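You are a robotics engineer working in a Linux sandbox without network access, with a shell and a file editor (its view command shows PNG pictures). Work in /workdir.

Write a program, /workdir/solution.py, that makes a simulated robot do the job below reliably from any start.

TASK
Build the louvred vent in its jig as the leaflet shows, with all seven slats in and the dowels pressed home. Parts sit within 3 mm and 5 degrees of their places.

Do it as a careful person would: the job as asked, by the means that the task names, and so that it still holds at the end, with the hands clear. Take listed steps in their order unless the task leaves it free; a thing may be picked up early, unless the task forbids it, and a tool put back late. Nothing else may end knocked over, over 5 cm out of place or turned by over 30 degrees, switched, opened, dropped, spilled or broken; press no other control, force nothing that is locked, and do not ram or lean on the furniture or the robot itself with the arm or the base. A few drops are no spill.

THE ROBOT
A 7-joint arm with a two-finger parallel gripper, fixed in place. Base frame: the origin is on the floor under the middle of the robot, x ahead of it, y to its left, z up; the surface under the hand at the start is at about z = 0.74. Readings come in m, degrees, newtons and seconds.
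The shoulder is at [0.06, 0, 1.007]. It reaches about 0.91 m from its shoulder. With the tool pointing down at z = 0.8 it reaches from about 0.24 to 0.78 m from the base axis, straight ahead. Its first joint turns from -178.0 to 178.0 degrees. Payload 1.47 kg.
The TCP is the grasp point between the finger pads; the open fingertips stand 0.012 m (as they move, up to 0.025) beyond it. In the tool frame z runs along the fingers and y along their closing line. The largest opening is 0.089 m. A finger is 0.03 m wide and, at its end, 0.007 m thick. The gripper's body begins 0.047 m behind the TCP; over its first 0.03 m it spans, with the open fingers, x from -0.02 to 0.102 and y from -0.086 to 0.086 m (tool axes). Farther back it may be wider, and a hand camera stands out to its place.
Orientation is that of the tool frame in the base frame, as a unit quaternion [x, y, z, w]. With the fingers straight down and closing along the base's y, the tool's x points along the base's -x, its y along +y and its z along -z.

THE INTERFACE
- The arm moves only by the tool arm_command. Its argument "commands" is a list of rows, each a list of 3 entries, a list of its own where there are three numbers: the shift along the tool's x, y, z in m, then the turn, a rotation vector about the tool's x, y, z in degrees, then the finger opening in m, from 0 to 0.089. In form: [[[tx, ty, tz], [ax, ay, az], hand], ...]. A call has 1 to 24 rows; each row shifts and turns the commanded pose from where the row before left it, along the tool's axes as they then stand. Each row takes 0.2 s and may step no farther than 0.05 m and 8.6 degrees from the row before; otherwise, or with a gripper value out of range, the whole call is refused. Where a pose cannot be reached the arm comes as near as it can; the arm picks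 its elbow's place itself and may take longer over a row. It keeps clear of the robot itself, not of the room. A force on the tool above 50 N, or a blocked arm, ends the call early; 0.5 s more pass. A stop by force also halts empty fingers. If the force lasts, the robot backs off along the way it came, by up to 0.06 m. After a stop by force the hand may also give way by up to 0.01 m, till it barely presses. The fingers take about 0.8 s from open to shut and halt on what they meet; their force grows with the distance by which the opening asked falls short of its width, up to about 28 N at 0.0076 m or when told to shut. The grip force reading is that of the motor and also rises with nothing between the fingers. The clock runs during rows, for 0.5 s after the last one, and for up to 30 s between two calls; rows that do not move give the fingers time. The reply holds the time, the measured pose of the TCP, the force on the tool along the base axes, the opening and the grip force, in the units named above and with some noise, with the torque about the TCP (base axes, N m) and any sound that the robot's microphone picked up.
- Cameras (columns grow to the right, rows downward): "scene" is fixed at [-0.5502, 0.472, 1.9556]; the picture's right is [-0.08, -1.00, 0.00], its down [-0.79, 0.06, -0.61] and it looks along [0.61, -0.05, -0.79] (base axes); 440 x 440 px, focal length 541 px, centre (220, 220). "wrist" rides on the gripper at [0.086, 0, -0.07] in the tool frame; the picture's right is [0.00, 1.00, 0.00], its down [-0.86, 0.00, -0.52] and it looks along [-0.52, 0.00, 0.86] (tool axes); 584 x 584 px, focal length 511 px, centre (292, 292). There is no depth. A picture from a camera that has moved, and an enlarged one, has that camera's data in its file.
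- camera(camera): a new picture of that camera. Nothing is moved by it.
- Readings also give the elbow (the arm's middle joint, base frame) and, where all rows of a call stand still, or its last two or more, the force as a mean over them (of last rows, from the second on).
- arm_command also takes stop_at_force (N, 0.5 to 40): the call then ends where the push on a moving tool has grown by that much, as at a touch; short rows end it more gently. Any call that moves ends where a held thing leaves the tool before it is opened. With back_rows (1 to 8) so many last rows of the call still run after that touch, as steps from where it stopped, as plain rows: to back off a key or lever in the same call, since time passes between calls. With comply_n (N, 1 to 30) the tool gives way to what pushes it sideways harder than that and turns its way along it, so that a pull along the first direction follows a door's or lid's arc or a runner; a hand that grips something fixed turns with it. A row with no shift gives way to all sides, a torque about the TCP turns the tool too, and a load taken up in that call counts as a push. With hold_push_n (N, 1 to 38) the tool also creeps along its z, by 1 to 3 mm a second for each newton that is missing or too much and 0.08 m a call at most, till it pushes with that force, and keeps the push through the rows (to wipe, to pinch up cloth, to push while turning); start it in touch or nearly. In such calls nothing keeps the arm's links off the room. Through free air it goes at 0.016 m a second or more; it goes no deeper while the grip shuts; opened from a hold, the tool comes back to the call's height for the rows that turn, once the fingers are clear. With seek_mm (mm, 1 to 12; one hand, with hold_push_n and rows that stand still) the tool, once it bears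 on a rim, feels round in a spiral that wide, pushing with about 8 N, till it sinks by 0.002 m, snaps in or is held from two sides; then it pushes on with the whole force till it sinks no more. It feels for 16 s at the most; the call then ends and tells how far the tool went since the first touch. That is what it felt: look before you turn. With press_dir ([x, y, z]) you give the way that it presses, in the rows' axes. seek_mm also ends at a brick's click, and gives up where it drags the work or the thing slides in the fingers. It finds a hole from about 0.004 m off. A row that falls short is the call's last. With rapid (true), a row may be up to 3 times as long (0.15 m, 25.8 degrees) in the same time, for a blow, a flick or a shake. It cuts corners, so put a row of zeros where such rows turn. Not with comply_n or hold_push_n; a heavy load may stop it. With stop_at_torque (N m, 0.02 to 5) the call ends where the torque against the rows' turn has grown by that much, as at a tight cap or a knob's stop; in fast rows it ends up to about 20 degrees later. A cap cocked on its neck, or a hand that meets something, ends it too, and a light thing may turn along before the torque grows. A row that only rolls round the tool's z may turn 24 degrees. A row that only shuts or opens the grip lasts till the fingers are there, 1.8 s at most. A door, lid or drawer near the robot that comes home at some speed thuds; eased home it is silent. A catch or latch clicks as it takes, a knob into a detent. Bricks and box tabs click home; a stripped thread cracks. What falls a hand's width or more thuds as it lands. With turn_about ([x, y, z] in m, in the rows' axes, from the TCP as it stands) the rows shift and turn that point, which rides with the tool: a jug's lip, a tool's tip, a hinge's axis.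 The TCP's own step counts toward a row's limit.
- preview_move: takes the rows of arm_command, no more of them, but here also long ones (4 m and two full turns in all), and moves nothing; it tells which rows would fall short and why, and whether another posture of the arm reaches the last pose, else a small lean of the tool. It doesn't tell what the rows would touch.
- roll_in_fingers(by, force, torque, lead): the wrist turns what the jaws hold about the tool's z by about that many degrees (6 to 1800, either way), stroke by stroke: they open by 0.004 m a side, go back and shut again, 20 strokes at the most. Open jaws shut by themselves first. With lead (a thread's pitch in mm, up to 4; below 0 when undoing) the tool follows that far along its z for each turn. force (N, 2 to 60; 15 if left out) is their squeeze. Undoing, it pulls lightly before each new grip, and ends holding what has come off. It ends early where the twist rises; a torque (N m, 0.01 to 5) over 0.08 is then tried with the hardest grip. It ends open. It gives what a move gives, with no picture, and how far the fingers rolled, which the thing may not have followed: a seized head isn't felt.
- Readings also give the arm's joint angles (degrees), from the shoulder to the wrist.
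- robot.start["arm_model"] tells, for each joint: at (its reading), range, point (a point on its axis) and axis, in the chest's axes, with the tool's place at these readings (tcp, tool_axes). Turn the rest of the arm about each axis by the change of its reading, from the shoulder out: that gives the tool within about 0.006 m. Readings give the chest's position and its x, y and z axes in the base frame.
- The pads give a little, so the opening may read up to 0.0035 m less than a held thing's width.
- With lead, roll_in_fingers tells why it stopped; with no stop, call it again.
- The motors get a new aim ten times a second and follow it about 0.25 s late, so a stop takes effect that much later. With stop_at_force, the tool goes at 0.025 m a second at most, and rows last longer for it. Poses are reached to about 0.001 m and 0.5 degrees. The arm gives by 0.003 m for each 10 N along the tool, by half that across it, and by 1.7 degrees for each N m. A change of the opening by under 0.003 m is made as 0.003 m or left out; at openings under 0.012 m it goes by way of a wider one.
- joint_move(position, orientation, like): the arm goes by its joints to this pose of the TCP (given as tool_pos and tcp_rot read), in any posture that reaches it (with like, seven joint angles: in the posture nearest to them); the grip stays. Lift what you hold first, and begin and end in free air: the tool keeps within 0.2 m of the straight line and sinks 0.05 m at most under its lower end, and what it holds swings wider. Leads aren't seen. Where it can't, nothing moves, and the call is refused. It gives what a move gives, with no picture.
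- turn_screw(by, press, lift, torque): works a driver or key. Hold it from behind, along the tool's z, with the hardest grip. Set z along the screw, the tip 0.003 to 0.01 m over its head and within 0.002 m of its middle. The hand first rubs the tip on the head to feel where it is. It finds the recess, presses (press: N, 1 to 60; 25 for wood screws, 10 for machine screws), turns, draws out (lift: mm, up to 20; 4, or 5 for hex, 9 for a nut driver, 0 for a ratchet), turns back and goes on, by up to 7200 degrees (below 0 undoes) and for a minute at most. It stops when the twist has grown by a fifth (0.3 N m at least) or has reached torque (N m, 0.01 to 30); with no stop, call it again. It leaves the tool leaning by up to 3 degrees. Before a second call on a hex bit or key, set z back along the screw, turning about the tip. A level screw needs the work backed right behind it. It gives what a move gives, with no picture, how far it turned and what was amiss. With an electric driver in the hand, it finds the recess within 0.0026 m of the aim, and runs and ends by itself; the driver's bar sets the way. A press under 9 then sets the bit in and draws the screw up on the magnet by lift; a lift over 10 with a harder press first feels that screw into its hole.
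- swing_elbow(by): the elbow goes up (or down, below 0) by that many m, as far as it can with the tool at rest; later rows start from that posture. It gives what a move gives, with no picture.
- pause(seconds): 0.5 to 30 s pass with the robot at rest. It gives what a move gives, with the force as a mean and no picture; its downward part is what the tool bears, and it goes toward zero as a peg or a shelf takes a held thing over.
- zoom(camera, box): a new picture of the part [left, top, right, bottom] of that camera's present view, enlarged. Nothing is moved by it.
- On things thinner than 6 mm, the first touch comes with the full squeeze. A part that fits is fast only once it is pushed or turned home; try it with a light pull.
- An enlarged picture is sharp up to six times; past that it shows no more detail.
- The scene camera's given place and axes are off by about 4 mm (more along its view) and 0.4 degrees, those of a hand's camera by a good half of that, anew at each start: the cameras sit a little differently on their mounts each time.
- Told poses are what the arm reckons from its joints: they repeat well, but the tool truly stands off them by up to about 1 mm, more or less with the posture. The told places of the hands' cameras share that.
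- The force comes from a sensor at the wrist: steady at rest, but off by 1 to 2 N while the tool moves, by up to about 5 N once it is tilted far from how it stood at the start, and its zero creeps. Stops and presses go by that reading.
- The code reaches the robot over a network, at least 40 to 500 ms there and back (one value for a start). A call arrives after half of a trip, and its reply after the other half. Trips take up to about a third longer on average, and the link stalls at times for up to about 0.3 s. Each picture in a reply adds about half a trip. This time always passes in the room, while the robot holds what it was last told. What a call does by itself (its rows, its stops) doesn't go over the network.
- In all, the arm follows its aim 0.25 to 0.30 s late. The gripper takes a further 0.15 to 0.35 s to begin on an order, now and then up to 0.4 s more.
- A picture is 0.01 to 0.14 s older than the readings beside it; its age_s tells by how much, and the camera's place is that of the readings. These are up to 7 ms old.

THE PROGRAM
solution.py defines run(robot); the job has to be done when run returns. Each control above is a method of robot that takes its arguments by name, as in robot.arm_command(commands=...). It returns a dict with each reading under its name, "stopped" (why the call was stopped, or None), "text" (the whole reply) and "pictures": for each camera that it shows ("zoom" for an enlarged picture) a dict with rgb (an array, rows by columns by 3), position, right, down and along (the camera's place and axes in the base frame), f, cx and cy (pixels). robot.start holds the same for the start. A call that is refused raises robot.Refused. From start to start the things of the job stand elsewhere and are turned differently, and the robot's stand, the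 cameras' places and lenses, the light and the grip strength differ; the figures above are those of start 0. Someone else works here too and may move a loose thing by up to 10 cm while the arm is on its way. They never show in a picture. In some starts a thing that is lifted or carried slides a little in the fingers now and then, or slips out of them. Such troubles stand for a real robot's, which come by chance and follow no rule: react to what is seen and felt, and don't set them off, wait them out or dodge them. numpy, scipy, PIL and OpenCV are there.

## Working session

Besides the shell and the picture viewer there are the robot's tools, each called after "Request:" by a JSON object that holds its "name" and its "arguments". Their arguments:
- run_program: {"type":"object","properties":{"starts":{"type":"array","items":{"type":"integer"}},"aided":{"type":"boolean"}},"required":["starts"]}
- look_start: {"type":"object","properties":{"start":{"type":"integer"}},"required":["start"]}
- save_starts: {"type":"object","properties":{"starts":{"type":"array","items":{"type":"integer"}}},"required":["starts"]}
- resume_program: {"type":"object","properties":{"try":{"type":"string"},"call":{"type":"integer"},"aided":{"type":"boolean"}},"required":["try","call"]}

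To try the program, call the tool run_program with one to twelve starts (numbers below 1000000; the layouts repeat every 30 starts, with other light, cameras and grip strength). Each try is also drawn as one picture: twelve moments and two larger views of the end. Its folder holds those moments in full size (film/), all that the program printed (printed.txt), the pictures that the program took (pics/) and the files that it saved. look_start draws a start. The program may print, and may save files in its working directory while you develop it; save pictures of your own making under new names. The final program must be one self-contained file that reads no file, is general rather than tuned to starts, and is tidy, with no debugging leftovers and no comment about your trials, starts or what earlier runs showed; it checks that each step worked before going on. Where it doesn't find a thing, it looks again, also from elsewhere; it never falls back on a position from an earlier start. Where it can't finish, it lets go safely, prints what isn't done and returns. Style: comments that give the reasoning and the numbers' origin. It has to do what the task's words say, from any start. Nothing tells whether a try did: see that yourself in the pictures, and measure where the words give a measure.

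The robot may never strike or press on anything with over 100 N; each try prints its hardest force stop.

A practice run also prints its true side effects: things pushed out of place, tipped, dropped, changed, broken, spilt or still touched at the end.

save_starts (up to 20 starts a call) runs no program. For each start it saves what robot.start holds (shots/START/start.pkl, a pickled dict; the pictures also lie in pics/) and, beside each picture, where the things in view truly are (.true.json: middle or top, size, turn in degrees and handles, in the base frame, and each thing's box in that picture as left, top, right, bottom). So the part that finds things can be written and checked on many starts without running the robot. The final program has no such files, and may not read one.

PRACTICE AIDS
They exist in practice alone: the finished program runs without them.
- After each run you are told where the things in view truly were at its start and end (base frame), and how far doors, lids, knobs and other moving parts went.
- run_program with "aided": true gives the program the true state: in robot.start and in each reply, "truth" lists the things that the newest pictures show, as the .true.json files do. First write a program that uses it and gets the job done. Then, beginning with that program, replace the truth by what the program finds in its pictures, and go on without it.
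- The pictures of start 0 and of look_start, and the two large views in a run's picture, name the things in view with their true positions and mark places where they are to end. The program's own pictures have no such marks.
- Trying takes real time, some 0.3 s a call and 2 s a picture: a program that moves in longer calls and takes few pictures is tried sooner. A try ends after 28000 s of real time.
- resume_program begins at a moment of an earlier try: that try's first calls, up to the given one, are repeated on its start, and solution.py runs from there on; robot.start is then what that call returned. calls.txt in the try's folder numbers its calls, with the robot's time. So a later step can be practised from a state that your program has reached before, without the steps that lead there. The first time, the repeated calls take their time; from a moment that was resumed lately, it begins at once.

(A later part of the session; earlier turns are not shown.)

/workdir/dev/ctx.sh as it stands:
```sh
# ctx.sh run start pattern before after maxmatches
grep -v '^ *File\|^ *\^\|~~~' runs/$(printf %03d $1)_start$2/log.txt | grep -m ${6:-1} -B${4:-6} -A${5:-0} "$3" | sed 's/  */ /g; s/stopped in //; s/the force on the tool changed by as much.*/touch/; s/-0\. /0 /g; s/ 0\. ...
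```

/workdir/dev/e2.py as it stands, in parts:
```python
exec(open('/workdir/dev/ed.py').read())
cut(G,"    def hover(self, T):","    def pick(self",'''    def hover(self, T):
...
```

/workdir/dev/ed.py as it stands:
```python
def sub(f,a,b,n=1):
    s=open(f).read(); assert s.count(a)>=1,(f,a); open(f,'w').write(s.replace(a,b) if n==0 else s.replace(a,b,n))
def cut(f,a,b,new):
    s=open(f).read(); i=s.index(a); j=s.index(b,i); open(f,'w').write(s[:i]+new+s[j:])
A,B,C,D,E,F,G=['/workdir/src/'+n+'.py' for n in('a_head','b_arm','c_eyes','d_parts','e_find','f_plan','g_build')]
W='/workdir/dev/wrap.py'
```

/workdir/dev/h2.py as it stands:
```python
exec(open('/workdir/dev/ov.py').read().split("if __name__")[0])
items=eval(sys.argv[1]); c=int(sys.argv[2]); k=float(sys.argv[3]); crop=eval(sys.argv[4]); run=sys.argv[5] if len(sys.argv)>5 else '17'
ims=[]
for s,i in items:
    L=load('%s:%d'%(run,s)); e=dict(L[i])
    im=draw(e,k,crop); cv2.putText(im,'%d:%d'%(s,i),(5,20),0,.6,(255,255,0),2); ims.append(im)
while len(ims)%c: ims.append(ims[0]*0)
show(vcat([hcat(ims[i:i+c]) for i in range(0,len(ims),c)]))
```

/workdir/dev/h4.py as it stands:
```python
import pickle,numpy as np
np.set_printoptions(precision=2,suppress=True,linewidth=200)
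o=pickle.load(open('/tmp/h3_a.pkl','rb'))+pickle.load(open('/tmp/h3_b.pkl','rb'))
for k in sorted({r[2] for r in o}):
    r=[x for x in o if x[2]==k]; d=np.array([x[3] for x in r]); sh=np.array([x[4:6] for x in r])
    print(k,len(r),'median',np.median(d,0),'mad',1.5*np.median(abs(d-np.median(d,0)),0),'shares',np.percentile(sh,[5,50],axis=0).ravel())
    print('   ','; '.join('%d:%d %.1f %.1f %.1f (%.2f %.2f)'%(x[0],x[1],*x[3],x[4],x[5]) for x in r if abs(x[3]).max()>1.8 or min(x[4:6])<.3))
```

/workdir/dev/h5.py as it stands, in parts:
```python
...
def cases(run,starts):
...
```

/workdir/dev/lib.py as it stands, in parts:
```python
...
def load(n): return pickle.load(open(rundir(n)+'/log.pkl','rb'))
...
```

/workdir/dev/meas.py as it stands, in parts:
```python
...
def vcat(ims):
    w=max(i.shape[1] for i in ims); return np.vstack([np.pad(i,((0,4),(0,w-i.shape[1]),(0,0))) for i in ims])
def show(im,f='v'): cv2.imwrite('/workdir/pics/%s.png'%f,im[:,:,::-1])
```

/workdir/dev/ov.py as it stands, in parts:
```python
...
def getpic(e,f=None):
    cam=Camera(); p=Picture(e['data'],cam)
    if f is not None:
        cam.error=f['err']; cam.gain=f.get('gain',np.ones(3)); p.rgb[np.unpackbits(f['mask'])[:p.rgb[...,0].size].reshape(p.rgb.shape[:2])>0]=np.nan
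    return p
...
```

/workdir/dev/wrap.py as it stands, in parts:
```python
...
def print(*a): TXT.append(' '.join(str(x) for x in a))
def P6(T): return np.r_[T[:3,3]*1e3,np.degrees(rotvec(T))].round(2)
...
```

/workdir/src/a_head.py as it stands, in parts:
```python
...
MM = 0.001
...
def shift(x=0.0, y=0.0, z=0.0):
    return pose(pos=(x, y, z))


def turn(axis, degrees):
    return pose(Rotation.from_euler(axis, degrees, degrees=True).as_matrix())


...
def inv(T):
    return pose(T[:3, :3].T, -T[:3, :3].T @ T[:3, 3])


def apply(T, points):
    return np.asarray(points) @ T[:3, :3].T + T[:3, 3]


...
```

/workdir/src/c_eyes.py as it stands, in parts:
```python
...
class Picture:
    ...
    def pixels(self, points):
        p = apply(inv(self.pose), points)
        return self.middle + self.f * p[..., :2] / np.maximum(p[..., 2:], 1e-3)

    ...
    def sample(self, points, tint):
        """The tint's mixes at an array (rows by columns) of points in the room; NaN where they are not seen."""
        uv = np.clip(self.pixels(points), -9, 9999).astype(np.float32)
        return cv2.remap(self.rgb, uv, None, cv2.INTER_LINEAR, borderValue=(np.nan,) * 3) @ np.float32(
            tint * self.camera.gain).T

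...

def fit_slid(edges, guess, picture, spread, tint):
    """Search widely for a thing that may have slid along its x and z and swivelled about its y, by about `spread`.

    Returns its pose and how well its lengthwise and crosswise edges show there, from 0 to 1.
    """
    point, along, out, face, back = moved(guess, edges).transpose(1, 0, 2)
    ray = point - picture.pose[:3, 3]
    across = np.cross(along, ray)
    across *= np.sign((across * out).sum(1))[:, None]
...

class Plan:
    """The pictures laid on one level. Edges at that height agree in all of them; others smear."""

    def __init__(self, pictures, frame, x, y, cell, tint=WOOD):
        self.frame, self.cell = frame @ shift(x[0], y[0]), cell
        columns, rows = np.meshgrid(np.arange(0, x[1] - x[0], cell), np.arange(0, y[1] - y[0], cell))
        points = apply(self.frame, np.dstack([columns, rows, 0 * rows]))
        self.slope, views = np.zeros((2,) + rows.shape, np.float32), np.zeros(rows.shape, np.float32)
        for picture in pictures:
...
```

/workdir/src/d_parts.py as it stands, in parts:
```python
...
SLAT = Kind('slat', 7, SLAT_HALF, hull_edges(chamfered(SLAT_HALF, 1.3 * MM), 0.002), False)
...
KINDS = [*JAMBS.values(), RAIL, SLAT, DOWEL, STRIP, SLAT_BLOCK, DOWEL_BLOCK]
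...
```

View /workdir/pics/v.png

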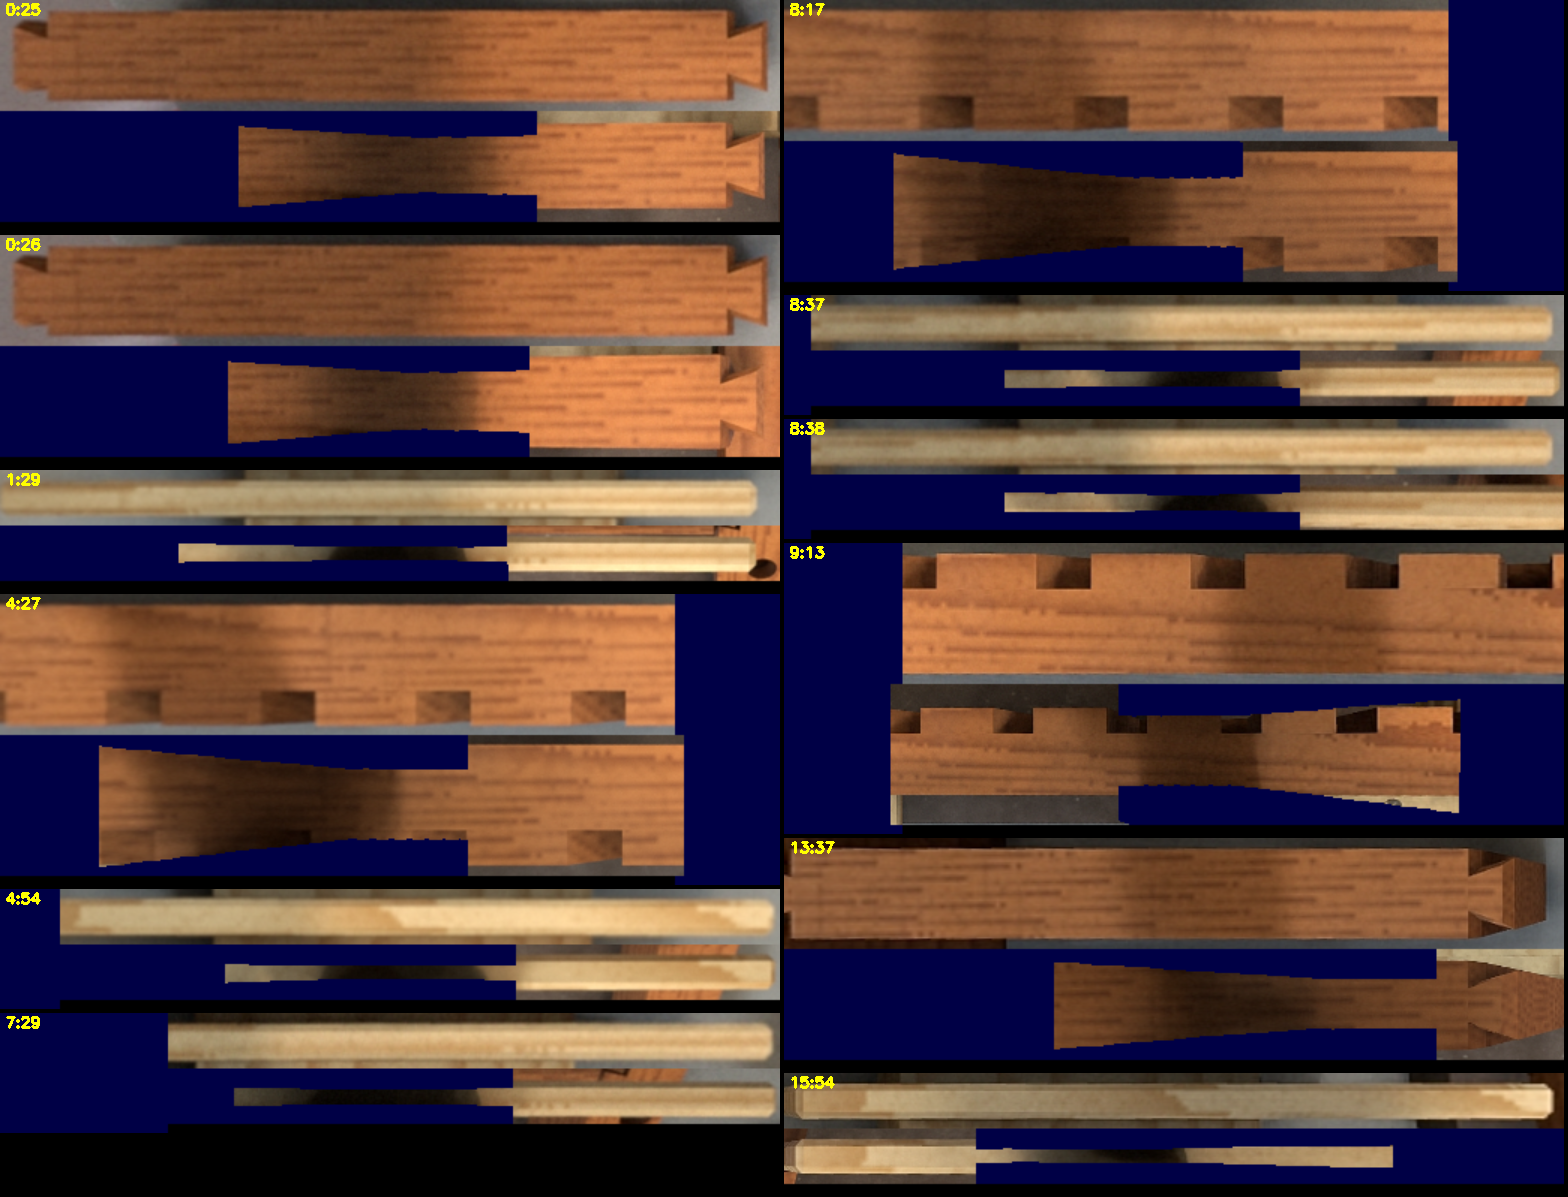

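```bash
cd /workdir && cat > /tmp/e.py <<'EOF'
exec(open('/workdir/dev/ed.py').read())
cut(C,'def fit_slid(','class Plan:','''class Grain:
    """The marks on a thing's top, noted while it lies at a known place, to know it by in later pictures."""

    def __init__(self, picture, T, half):
        x, y = np.meshgrid(*(np.arange(-h + 0.5 * MM, h - 0.5 * MM, 0.4 * MM) for h in half[:2]))
        points = np.dstack([x, y, np.full(x.shape, half[2])])
        marks = self.marks(picture, picture.pixels(apply(T, points)))
        clear = np.abs(np.nan_to_num(marks)) > np.nanmedian(np.abs(marks))
        some = np.random.default_rng(0).permutation(clear.sum())[:1200]
        self.points, self.values = points[clear][some].astype(np.float32), marks[clear][some]

    @staticmethod
    @functools.lru_cache(2)
    def relief(picture):
        """The fine detail alone, which shade and colour cast leave as it is."""
        grey = np.log(picture.rgb.sum(2) + 30)
        return np.tanh((cv2.GaussianBlur(grey, (5, 5), 1.0) - cv2.GaussianBlur(grey, (11, 11), 2.5)) / 0.015)

    def marks(self, picture, pixels):
        return cv2.remap(self.relief(picture), np.clip(pixels, -9, 9999).astype(np.float32), None, cv2.INTER_LINEAR,
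                         borderValue=np.nan)

    def locate(self, picture, guess, pivot):
        """Its pose, if it has at most slid along its x and z and swivelled about the pivot, and how well it matches."""
        rng, spread = np.random.default_rng(0), np.array([0.005, 0.0003, 0.009, 8])
        trials = np.vstack([rng.normal(size=(count, 4)) * [size, 1, size, size]
                            for count, size in ((6000, 1), (2000, 0.35), (500, 0.08))])
        x, y, z = (self.points - np.float32(pivot)).T
        for scatter in (0.1, 0.07, 0.04, 0.02, 0.01, 0):
            along, across, up, swivel = np.float32(trials * spread).T[..., None]
            c, s = np.cos(np.radians(swivel)), np.sin(np.radians(swivel))
            points = np.dstack([c * x + s * z + along, y + across, c * z - s * x + up])
            marks = self.marks(picture, picture.pixels(apply(guess @ shift(*pivot), points)))
            seen, marks = np.isfinite(marks), np.nan_to_num(marks)
            match = marks @ self.values / np.sqrt(((marks ** 2).sum(1) + 5) * (seen @ self.values ** 2 + 5))
            order = np.argsort(-match)
            trials = np.repeat(trials[order[:50]], 20, 0)
            trials[1:] += rng.normal(size=(len(trials) - 1, 4)) * scatter * np.array([1, 4, 1, 1])
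        along, across, up, swivel = trials[0] * spread
        return guess @ shift(*pivot) @ shift(along, 0, up) @ turn('y', swivel) @ shift(*-pivot), match[order[0]]


''')
EOF
python /tmp/e.py; cat > dev/h3.py <<'EOF'
exec(open('/workdir/dev/h5.py').read().split("if __name__")[0])
out=[]; t=time.time()
for s,i,e,f,kind,piv,ref in cases(17,eval(sys.argv[1])):
    if kind is SLAT and i%3: continue
    g=Grain(getpic(*ref),ref[1]['T'],kind.half); guess=f['guess']@shift(*-piv)
    T,m=g.locate(getpic(e,f),guess,piv)
    out.append((s,i,kind.name[-4:],P6(inv(f['guess'])@T@shift(*piv))[[0,2,4]],m,m,T))
pickle.dump(out,open('/tmp/h3_%s.pkl'%sys.argv[2],'wb')); print(len(out),time.time()-t)
EOF
export OMP_NUM_THREADS=1 OPENBLAS_NUM_THREADS=1; python dev/h3.py '[0,1,3,4,7,8]' a & python dev/h3.py '[9,10,11,13,15,19]' b; wait; sed -i "s/(%.2f %.2f)'%(x\[0\],x\[1\],\*x\[3\],x\[4\],x\[5\])/(%.2f)'%(x[0],x[1],*x[3],x[4])/; s/>1.8 or min(x\[4:6\])<.3/>1.2 or x[4]<.45/" dev/h4.py; python dev/h4.py
```

```text
dowel 18 median [ 0.47  0.87 -6.15] mad [6.25 4.28 9.05] shares [0.   0.52 0.17 0.68]
    8:69 16.1 -0.6 -4.9 (0.25); 8:73 -0.8 11.6 -13.5 (0.00); 8:92 15.2 -1.1 -15.1 (0.17); 8:111 16.1 -1.7 -13.7 (0.17); 15:77 -3.0 26.1 -5.8 (0.33); 15:79 0.4 -0.7 0.0 (0.00); 15:81 15.2 -2.3 -14.6 (0.17); 15:83 8.9 11.8 -6.3 (0.16); 15:85 9.3 10.6 -9.0 (0.27); 15:104 -3.3 26.2 -8.0 (0.32); 15:106 -2.3 25.0 -6.3 (0.37); 15:108 17.1 -0.2 -4.1 (0.17); 15:110 -4.5 30.7 0.4 (0.32); 15:114 -0.7 1.1 -20.1 (0.00); 19:74 0.8 0.2 -0.0 (0.00); 19:79 0.0 0.0 -0.1 (0.00); 19:84 0.6 0.6 -0.2 (0.00); 19:86 -4.1 27.8 -6.0 (0.35)
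end rail 43 median [ 0.01  0.   -0.01] mad [0.27 0.22 0.15] shares [0.31 0.14 0.73 0.57]
    0:25 -0.3 -1.6 1.1 (0.70); 0:26 16.5 -0.4 -5.2 (0.61); 1:22 -2.1 7.7 7.6 (0.76); 4:42 1.0 1.5 2.9 (0.66); 7:21 1.0 0.6 2.8 (0.50); 10:26 -2.0 6.5 8.1 (0.77); 11:30 -0.3 0.8 -0.0 (0.29); 11:42 7.6 32.3 13.8 (0.21); 11:52 6.7 30.9 14.3 (0.26); 13:37 -8.6 0.4 -0.1 (0.49); 13:49 -12.3 6.8 -7.8 (0.48)
left jamb 76 median [ 0.12 -0.29 -0.08] mad [0.65 0.38 0.34] shares [0.34 0.16 0.75 0.47]
    4:27 -9.1 6.1 4.4 (0.57); 7:13 -0.2 -0.4 -0.1 (0.43); 7:17 -0.4 -1.2 0.6 (0.34); 9:13 9.8 32.6 12.9 (0.17); 9:24 1.6 -0.4 0.3 (0.90); 9:25 1.1 -0.3 -1.5 (0.91); 9:26 1.2 -0.3 -1.6 (0.89); 9:27 1.2 -0.1 -1.7 (0.88); 9:28 1.2 -0.2 -1.6 (0.88); 9:29 1.0 0.3 -1.9 (0.86); 9:30 1.1 0.2 -1.6 (0.87); 9:31 0.9 0.3 -1.5 (0.89); 9:32 0.8 0.6 -1.4 (0.90); 10:13 -1.4 -1.4 0.7 (0.32); 10:17 -0.0 -0.3 -0.4 (0.32); 11:20 1.9 -1.0 -1.0 (0.39); 11:21 0.6 -0.8 -1.4 (0.87); 11:22 0.7 -0.4 -1.9 (0.81); 11:26 -1.5 -0.9 0.7 (0.37); 15:13 0.6 -0.4 -1.7 (0.90); 15:14 0.6 -0.1 -1.9 (0.88); 15:15 0.5 -0.1 -1.9 (0.81); 15:16 0.5 -0.0 -1.6 (0.72); 15:17 0.6 0.1 -2.2 (0.78); 15:18 0.7 0.3 -2.1 (0.78); 15:19 0.6 0.5 -2.2 (0.78); 15:20 0.6 0.5 -2.0 (0.84); 15:21 0.5 0.6 -1.7 (0.81); 15:31 1.3 -0.7 -0.3 (0.86); 15:32 0.7 -0.6 -2.0 (0.91); 15:33 0.6 -0.7 -1.8 (0.88); 19:17 -2.0 2.6 11.2 (0.31); 19:26 -0.5 3.0 6.5 (0.53)
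slat 94 median [ 0.01  0.02 -0.01] mad [0.32 0.23 0.2 ] shares [0.5  0.45 0.83 0.56]
    1:29 3.0 -6.2 18.4 (0.24); 1:30 -2.6 0.1 1.3 (0.84); 1:31 0.0 -19.6 -8.4 (0.51); 1:32 -2.1 -6.0 -2.6 (0.76); 1:33 0.0 -20.7 -8.7 (0.49); 1:34 -1.8 -6.8 -5.5 (0.79); 4:55 0.4 12.2 -0.1 (0.74); 7:30 1.5 4.3 -4.4 (0.37); 7:71 0.7 8.9 -3.3 (0.62); 7:86 -1.5 0.9 0.2 (0.69); 7:87 -4.3 -4.0 4.4 (0.76); 8:38 2.1 18.6 9.0 (0.35); 10:30 6.6 -5.4 -6.8 (0.42); 15:49 -19.9 0.3 -1.6 (0.57); 15:54 0.9 5.0 -2.4 (0.83); 15:58 0.5 3.6 -2.8 (0.86); 15:62 0.1 5.2 -3.2 (0.85); 15:69 10.2 8.1 11.2 (0.77); 15:70 3.0 5.1 6.9 (0.90); 15:73 9.7 2.2 7.2 (0.73); 19:37 -1.6 -6.8 -5.9 (0.71); 19:38 -2.3 -1.9 0.5 (0.90)Traceback (most recent call last):
Traceback (most recent call last):
  File "/workdir/dev/h3.py", line 1, in <module>
    exec(open('/workdir/dev/h5.py').read().split("if __name__")[0])
    ~~~~^^^^^^^^^^^^^^^^^^^^^^^^^^^^^^^^^^^^^^^^^^^^^^^^^^^^^^^^^^^
  File "<string>", line 1
    exec(open('/workdir/dev/ov.py').read().split("
                                                 ^
SyntaxError: unterminated string literal (detected at line 1)
  File "/workdir/dev/h3.py", line 1, in <module>
    exec(open('/workdir/dev/h5.py').read().split("if __name__")[0])
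    ~~~~^^^^^^^^^^^^^^^^^^^^^^^^^^^^^^^^^^^^^^^^^^^^^^^^^^^^^^^^^^^
  File "<string>", line 1
    exec(open('/workdir/dev/ov.py').read().split("
                                                 ^
SyntaxError: unterminated string literal (detected at line 1)
```

```bash
cd /workdir && sed -i '1s/.*/exec(open("\/workdir\/dev\/h5.py").read().rsplit("\\nif __name__",1)[0])/' dev/h3.py; export OMP_NUM_THREADS=1 OPENBLAS_NUM_THREADS=1; rm /tmp/h3_*; python dev/h3.py '[0,1,3,4,7,8]' a & python dev/h3.py '[9,10,11,13,15,19]' b; wait; python dev/h4.py
```

```text
63 72.9312641620636
87 100.27390575408936
jamb 76 median [-0.12 -0.1  -0.28] mad [0.58 0.69 1.04] shares [0.64 0.64 0.77 0.77]
    9:13 0.0 -23.5 -0.8 (0.80); 9:25 -0.0 0.2 -1.9 (0.67); 9:26 0.7 -0.1 -2.2 (0.69); 9:27 -0.1 0.3 -1.7 (0.64); 9:28 0.6 0.3 -2.5 (0.66); 9:29 0.2 0.6 -2.0 (0.63); 9:30 -0.1 0.7 -1.5 (0.66); 9:31 0.1 0.9 -1.9 (0.63); 9:32 -0.0 0.7 -1.8 (0.69); 9:33 -0.1 1.2 -0.3 (0.69); 11:21 -0.2 -0.0 -2.1 (0.64); 11:22 -0.6 0.4 -1.4 (0.64); 11:23 -1.0 1.3 -0.2 (0.66); 15:13 -0.4 -0.1 -1.9 (0.77); 15:14 -0.7 0.4 -1.5 (0.73); 15:15 -0.8 0.5 -1.6 (0.75); 15:16 -0.7 0.6 -1.5 (0.72); 15:17 -0.9 0.6 -1.5 (0.76); 15:18 -0.7 0.7 -1.6 (0.75); 15:19 -0.8 1.0 -1.6 (0.75); 15:20 -0.5 0.9 -1.6 (0.76); 15:21 -0.7 1.3 -1.6 (0.75); 15:32 -0.4 -0.3 -2.0 (0.71); 15:33 -0.6 0.1 -1.7 (0.72); 19:17 -0.1 -6.9 0.2 (0.89); 19:18 0.7 -3.6 -2.3 (0.89); 19:19 0.5 -3.6 -2.2 (0.88); 19:20 0.4 -3.6 -1.9 (0.89); 19:21 0.4 -3.5 -2.0 (0.89); 19:22 0.5 -3.3 -2.0 (0.90); 19:23 0.5 -3.2 -2.0 (0.89); 19:24 0.5 -3.0 -2.1 (0.89); 19:25 0.5 -3.0 -2.2 (0.88); 19:26 0.9 -2.7 -0.1 (0.91)
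rail 43 median [-0.07 -0.5   0.03] mad [0.61 0.61 0.99] shares [0.77 0.77 0.84 0.84]
    0:25 0.2 -6.4 -1.3 (0.81); 0:26 0.8 -2.8 -7.4 (0.85); 1:21 0.7 0.2 -1.7 (0.81); 1:22 0.8 0.5 -1.9 (0.89); 1:25 0.7 -0.2 -2.8 (0.84); 10:22 -0.9 -1.3 1.7 (0.86); 13:25 -1.3 -2.0 1.1 (0.80); 13:26 -2.5 -3.1 1.7 (0.78); 13:37 -1.8 -1.4 1.4 (0.74); 15:42 -0.4 -0.1 1.4 (0.81)
slat 31 median [-2.81 -2.4   7.21] mad [ 6.17 19.53 10.17] shares [0.67 0.67 0.77 0.77]
    1:30 -9.5 -14.2 21.1 (0.76); 1:33 -3.3 -22.8 22.0 (0.76); 1:42 -2.2 14.8 1.4 (0.74); 1:45 -10.7 4.8 16.9 (0.74); 1:48 -10.6 3.5 15.3 (0.75); 1:54 -9.5 -27.5 9.2 (0.84); 1:57 -12.6 -32.3 7.2 (0.84); 4:51 -3.6 -11.9 -1.1 (0.82); 4:54 6.0 -6.6 0.5 (0.71); 7:30 1.3 2.6 13.9 (0.75); 7:42 12.3 -21.4 7.8 (0.84); 7:45 -5.7 15.2 5.5 (0.69); 7:63 -6.7 -2.4 10.6 (0.80); 7:66 2.9 -10.2 28.8 (0.76); 7:87 -2.8 -20.5 19.9 (0.64); 8:30 -5.0 22.7 3.3 (0.80); 8:33 -2.8 13.7 5.5 (0.65); 8:54 -5.0 -3.7 8.3 (0.70); 8:57 7.6 19.7 -5.6 (0.74); 10:30 6.5 -4.3 24.4 (0.86); 10:51 14.2 -22.2 -1.0 (0.77); 10:72 13.5 -15.4 5.2 (0.78); 15:54 0.8 0.6 -2.0 (0.71); 15:57 0.9 -0.4 -1.8 (0.87); 15:66 -7.1 -20.2 13.4 (0.80); 15:69 -8.1 -20.3 12.0 (0.78); 19:42 0.3 23.6 14.0 (0.79); 19:45 -2.3 10.2 -6.0 (0.82); 19:54 -0.4 16.1 0.1 (0.84); 19:66 -15.1 0.1 1.5 (0.77)
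```

```bash
cd /workdir && cat > dev/h6.py <<'EOF'
exec(open("/workdir/dev/h5.py").read().rsplit("\nif __name__",1)[0])
ims=[]
for s,i in eval(sys.argv[1]):
    L=load('17:%d'%s); e=L[i]; f=[f for f in e['fits'] if f['who']=='pick'][0]; p=getpic(e,f)
    kind=[k for k in KINDS if len(k.edges)==len(f['edges']) and np.abs(f['edges']-k.edges).max()<1e-5][0]
    k=6; x,y=np.meshgrid(np.arange(-.13,.13,.001/k),np.arange(-.015,.015,.001/k))
    im=u8(p.sample(apply(f['T'],np.dstack([x,y,0*x+kind.half[2]])),np.eye(3))).copy()
    for q in kind.edges[kind.edges[:,0,2]>.0229][:,0]: cv2.circle(im,(int(round((q[0]+.13)*1000*k)),int(round((q[1]+.015)*1000*k))),1,(0,255,255),-1)
    cv2.putText(im,'%d:%d %s'%(s,i,P6(inv(f['guess'])@f['T'])[:2]),(5,14),0,.5,(255,255,0),2); ims.append(im)
show(vcat(ims))
EOF
grep -a "fit pick" runs/017_start9/log.txt | head -3; OMP_NUM_THREADS=1 python dev/h6.py '[(15,12),(11,19),(9,23),(4,26),(13,36),(11,41)]'
```

```text
    fit pick pic 12 d [-0.35  0.09  0.    0.    0.   -0.05] share 0.94 n 191
    fit pick pic 23 d [-0.82  0.07  0.    0.    0.   -0.04] share 0.88 n 179
    fit pick pic 35 d [ 0.68 -0.04  0.    0.    0.   -0.08] share 0.84 n 177Traceback (most recent call last):
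  File "/workdir/dev/h6.py", line 4, in <module>
    L=load('17:%d'%s); e=L[i]; f=[f for f in e['fits'] if f['who']=='pick'][0]; p=getpic(e,f)
                                 ~~~~~~~~~~~~~~~~~~~~~~~~~~~~~~~~~~~~~~~~~~^^^
IndexError: list index out of range
```

View /workdir/pics/v.png

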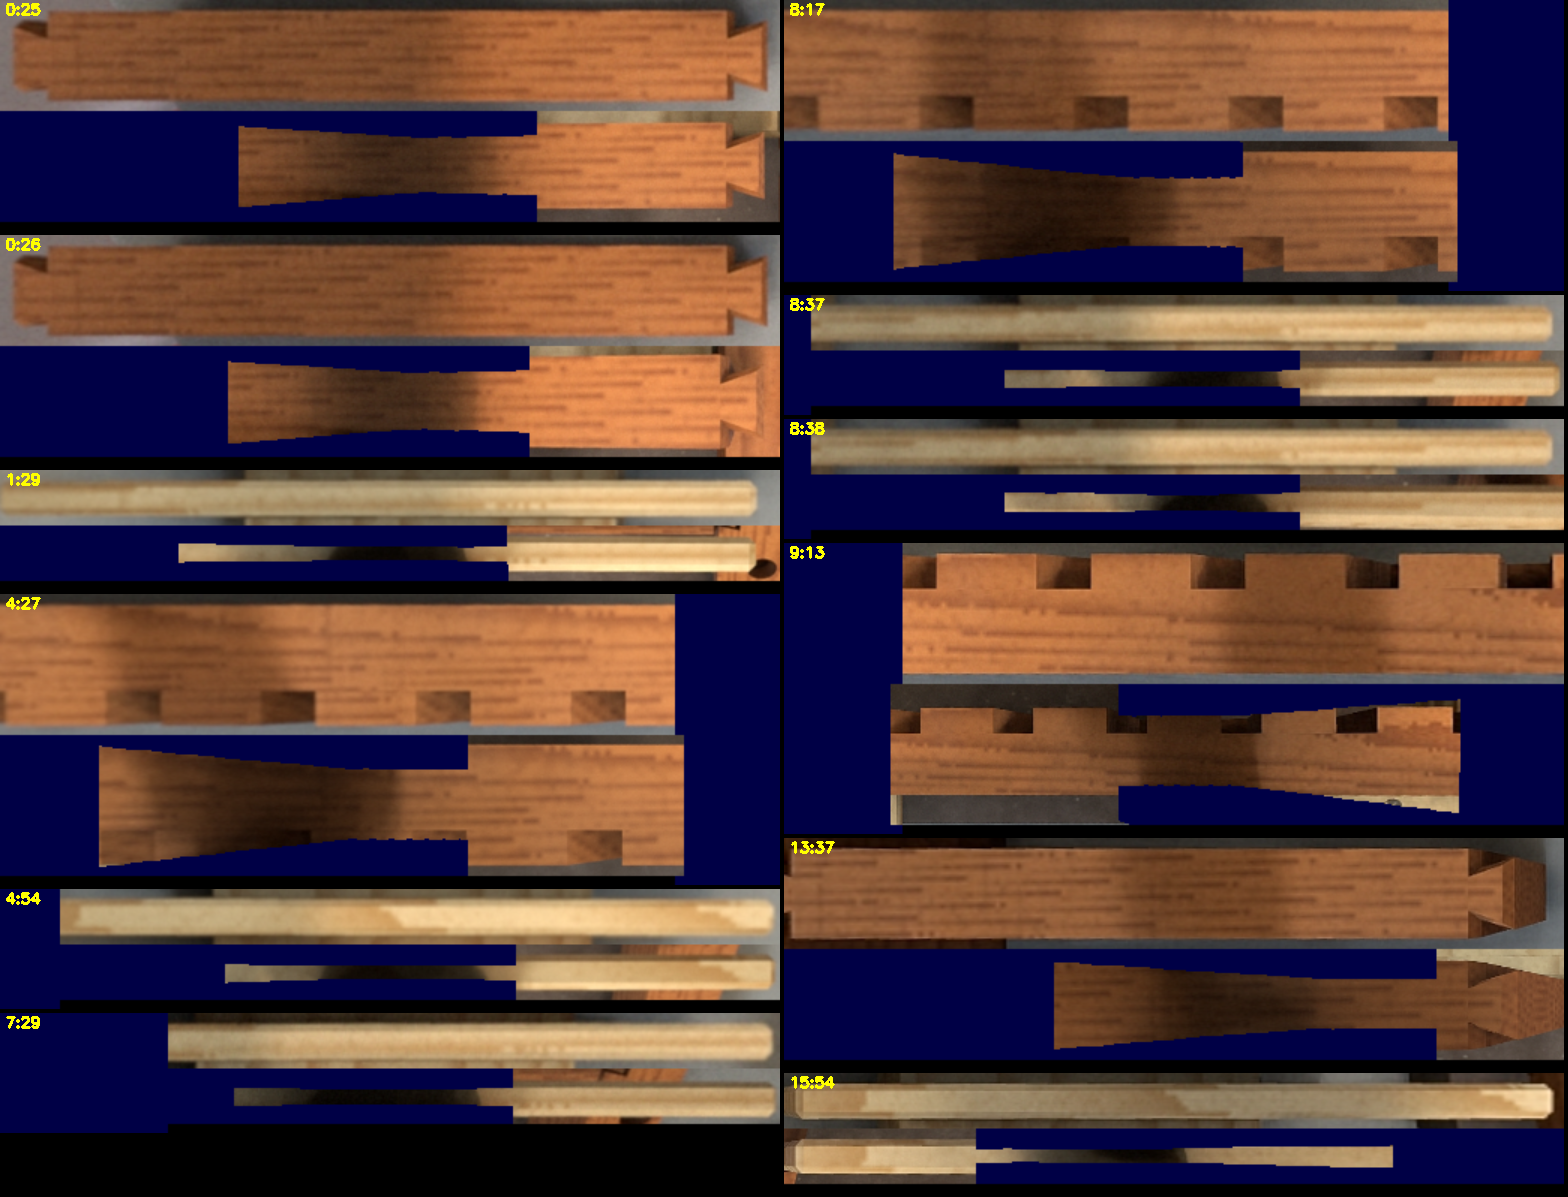

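```bash
cd /workdir && sed -i "s/L=load('17:%d'%s); e=L\[i\]; /L=load('17:%d'%s); i=max(j for j in range(i+1) if any(f['who']=='pick' for f in L[j]['fits'])); e=L[i]; /" dev/h6.py; OMP_NUM_THREADS=1 python dev/h6.py '[(15,12),(11,19),(9,23),(4,26),(13,36),(11,41)]'
```

```text
(no output)
```

View /workdir/pics/v.png

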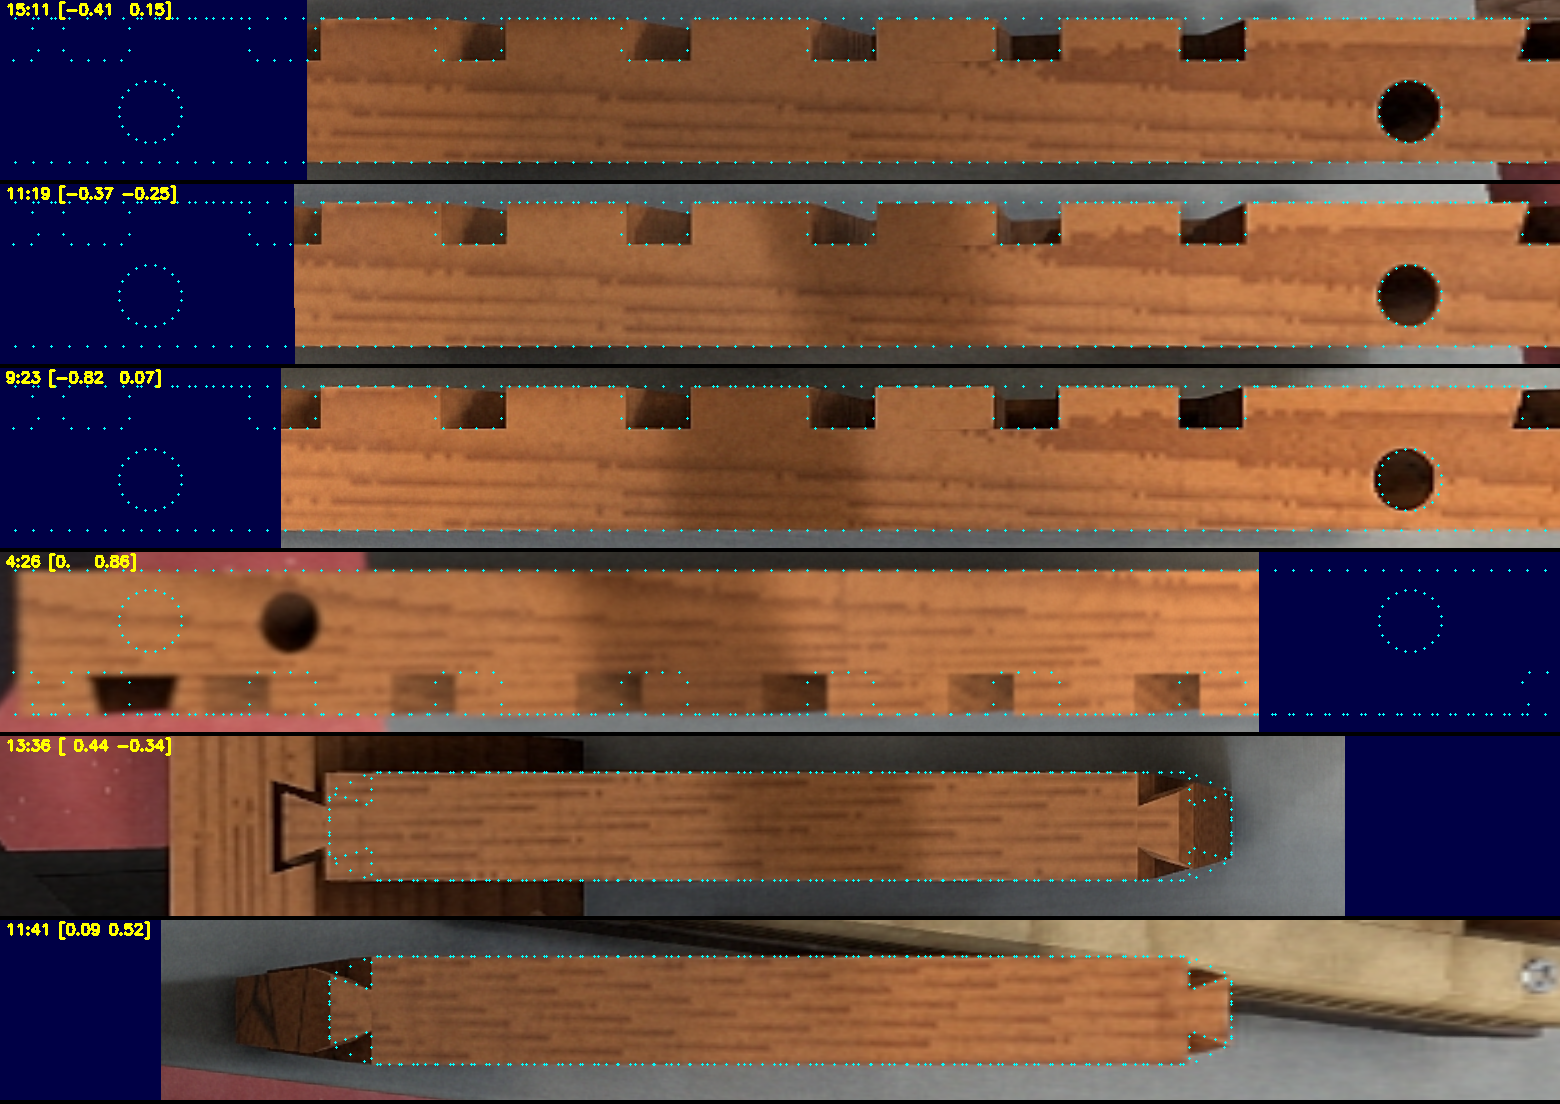

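```bash
cd /workdir && for s in 7 19 10; do W=170 bash dev/ctx.sh 17 $s "TROUBLE a pose was not" 3 0 1; echo; done; W=170 bash dev/ctx.sh 17 7 "STEP 10" 0 12 1 | grep -v "call"; echo;  W=170 bash dev/ctx.sh 17 10 "STEP 4" 0 11 1| grep -v "call"; echo; W=150 bash dev/ctx.sh 17 4 "TROUBLE the fingers" 3 1 1;  W=150 bash dev/ctx.sh 17 19 "TROUBLE the fingers" 4 0 1; grep -a "TEXT" runs/017_start{7,19,10,15}/log.txt | sed 's/.*chest axes[^|]*|//' | cut -c1-200 | sort | uniq -c | head
```

```text
 fit see_hold pic 87 d [0 -0.17 -0.04 0 0.01 -0.02] share 0.71 n 37
 seat error 30.4 4.1 1.2
 inserted, left 30.4
TROUBLE a pose was not reached call 337 w 0.0888 [450.3 67.5 973.8 89.5]

 fit see_hold pic 54 d [-0.01 0.03 0.11 0 -0.04 -0.02] share 0.95 n 53
 seat error 32.3 1.3 0.2
 inserted, left 32.3
TROUBLE a pose was not reached call 207 w 0.0888 [266.9 509. 976.4 135.1]

 call 180 t 386.2 F [-0.1, 0.5, 6.7] M [0.16, 0.02, -0.08] w 0.0072 row 2: touch
 fit see_hold pic 52 d [ 0 0.1 0.03 0 -0.01 0.05] share 0.85 n 46
 seat error 44.8 9.9 2.9
TROUBLE a pose was not reached call 182 w 0.0072 [ 284.8 67.3 857.1 -130.9]

 at [ 597.1 -273.1 875.9 73.7] q [ -34 39 -5 79 32 77 -123] off [ 0.24 -0.42 -0.01]
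 fit pick pic 85 d [0 0.39 0 0. 0 0.14] share 0.96 n 146
 picked slat grip [ -3.1 0 38.37 173.87 0 46.59] cost 0.6 w 0.0069
 at [ 464.3 11.5 855.4 -112.2] q [ 6 -7 10 156 -95 40 -157] off [-0.48 -0.42 0.06]
 fit see_hold pic 86 d [ 0 0.37 0.07 -0.01 -0.03 0.06] share 0.85 n 44
 fit see_frame pic 86 d [-0.29 0.02 -0.07 0 0. -0.02] share 0.86 n 121
 fit see_hold pic 87 d [0 -0.17 -0.04 0 0.01 -0.02] share 0.71 n 37
 seat error 30.4 4.1 1.2
 inserted, left 30.4

 at [ 386.3 -159. 872.5 77.6] q [ -48 10 -1 128 39 80 -147] off [0.24 0.59 0.16]
 fit pick pic 28 d [0.06 0.14 0 0. 0 0.38] share 0.97 n 116
 picked slat grip [ -8.62 0 35.12 163.14 0 76.07] cost 1.0 w 0.0068
 at [ 279.8 64.7 853.6 -129.6] q [ 9 -14 57 163 -42 71 -156] off [-0.75 -0.48 -0.33]
 fit see_hold pic 29 d [ 0 -0.23 0.01 0 -0.01 -0.01] share 0.92 n 48
 fit see_frame pic 29 d [-0.27 -0.01 -0.21 0 0. -0.01] share 0.11 n 30
 fit see_hold pic 30 d [ 0 0.24 0.01 -0.01 0 0.04] share 0.69 n 36
 seat error 40.3 3.8 0.5
 inserted, left 40.3

 at [215. 515.7 847.1 52.1] q [ 74 21 -1 111 1 48 21] off [-0.61 -0.23 0.44]
 fit pick pic 16 d [ 0.07 0.82 0 0. 0 -0.01] share 0.83 n 180
 call 51 t 112.9 F [0.1, -1.6, 2.9] M [0.0, 0.08, 0.04] w 0.0336 row 11: touch
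TROUBLE the fingers met something beside the right jamb call 52 w 0.0336 [213.6 516.4 811.7 52.3]
 at [ 16.8 583.6 1085.4 94.3] q [ 80 -2 14 112 0 39 0] off [ 0.11 -0.29 0.13]
 at [682.4 502.1 834.8 20.7] q [ 40 58 0 63 -21 29 36] off [-0.13 0.52 0.28]
 fit pick pic 89 d [-0.35 -0.14 0 0. 0 -1.72] share 1.00 n 78
 call 427 t 848.8 F [-0.6, -0.2, 0.4] M [0.01, -0.07, -0.01] w 0.042 
 call 428 t 851.1 F [-0.3, 0.3, 2.3] M [-0.06, -0.06, -0.02] w 0.0424 
TROUBLE the fingers met something beside the dowel call 429 w 0.042 [669. 516.6 800.2 19.2]
      1 runs/017_start15/log.txt:    TEXT 549  [-0.0309, 0.147, 1.2488] | out of reach, approached as far as the arm can: row 1 (row 1: the arm would meet the robot's body; short by 0.011 m and 5.0 degrees) |
```

```bash
cd /workdir && OMP_NUM_THREADS=1 python dev/h2.py '[(7,86),(7,87),(10,29),(10,30)]' 4 0.68 '(0,0,584,584)'; grep -a -A3 "see_frame pic 86" runs/017_start7/log.txt | cut -c1-140; grep -a -A2 "see_frame pic 29" runs/017_start10/log.txt | cut -c1-140; python -c "
import pickle;d=pickle.load(open('shots/0/start.pkl','rb'));print(d['arm_model']['range'])"; sed -n 333,338p runs/017_start7/calls.txt
```

```text
    fit see_frame pic 86 d [-0.29  0.02 -0.07  0.    0.   -0.02] share 0.86 n 121
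    call 331 t 749.5 F [0.3, 3.8, -4.0] M [-0.62, -0.34, -0.35] w 0.0069 stopped in row 15: the force on the tool changed by as much as was 
    call 332 t 750.8 F [-4.2, 2.0, 2.1] M [-0.32, -0.37, -0.3] w 0.0071 
    fit see_hold pic 87 d [-0.   -0.17 -0.04  0.    0.01 -0.02] share 0.71 n 37
    fit see_frame pic 29 d [-0.27 -0.01 -0.21  0.    0.   -0.01] share 0.11 n 30
    call 112 t 250.0 F [-0.6, 3.2, 7.1] M [-0.19, 0.05, -0.13] w 0.0072 
    fit see_hold pic 30 d [ 0.    0.24  0.01 -0.01  0.    0.04] share 0.69 n 36
[[-175.0, 175.0], [-116.0, 118.0], [-175.0, 175.0], [-3.0, 181.0], [-175.0, 175.0], [-95.0, 178.0], [-175.0, 175.0]]
333 751.1 s camera
334 753.6 s arm_command
335 755.3 s arm_command
336 761.0 s arm_command
337 762.4 s arm_command
338 762.6 s camera
```

View /workdir/pics/v.png

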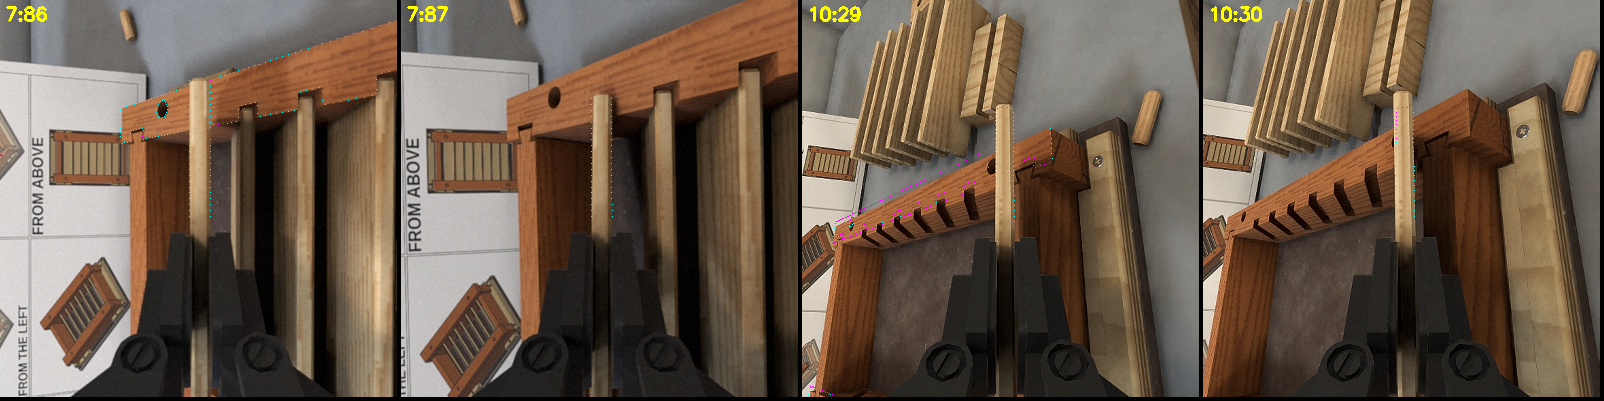

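```bash
cd /workdir && OMP_NUM_THREADS=1 python dev/h2.py '[(10,15),(10,27),(10,29)]' 3 0.9 '(0,0,584,584)'; grep -a "frame \[\|look_into_jig pic 2[37]\|JIG" runs/017_start10/log.txt | cut -c1-190 | head -9
```

```text
JIG [449.6  59.4 751.4   0.5] cam [-0.71 -0.9   0.2   0.13 -0.26 -0.04]
  frame [('left jamb', array([ 0.6, 80.8, 23. , -0. ]))]
  frame [('left jamb', array([-0. , 80.9, 23. ,  0. ])), ('right jamb', array([ -0.2, -82.4,  23. ,  -0. ]))]
    fit look_into_jig pic 23 d [-0.32 -0.12  0.    0.    0.    0.  ] share 0.99 n 222
    fit look_into_jig pic 23 d [-0.07 -0.08  0.    0.    0.    0.  ] share 0.89 n 247
  frame [('left jamb', array([-0.3, 80.8, 23. ,  0. ])), ('right jamb', array([ -0.3, -82.5,  23. ,  -0. ]))]
    fit look_into_jig pic 27 d [ 0.68  0.11  0.    0.    0.   -0.03] share 0.50 n 138
    fit look_into_jig pic 27 d [ 0.93 -0.54  0.    0.    0.    0.03] share 0.87 n 193
  frame [('left jamb', array([ 0.3, 80.9, 23. , -0. ])), ('right jamb', array([  0.6, -83. ,  23. ,   0. ]))]
```

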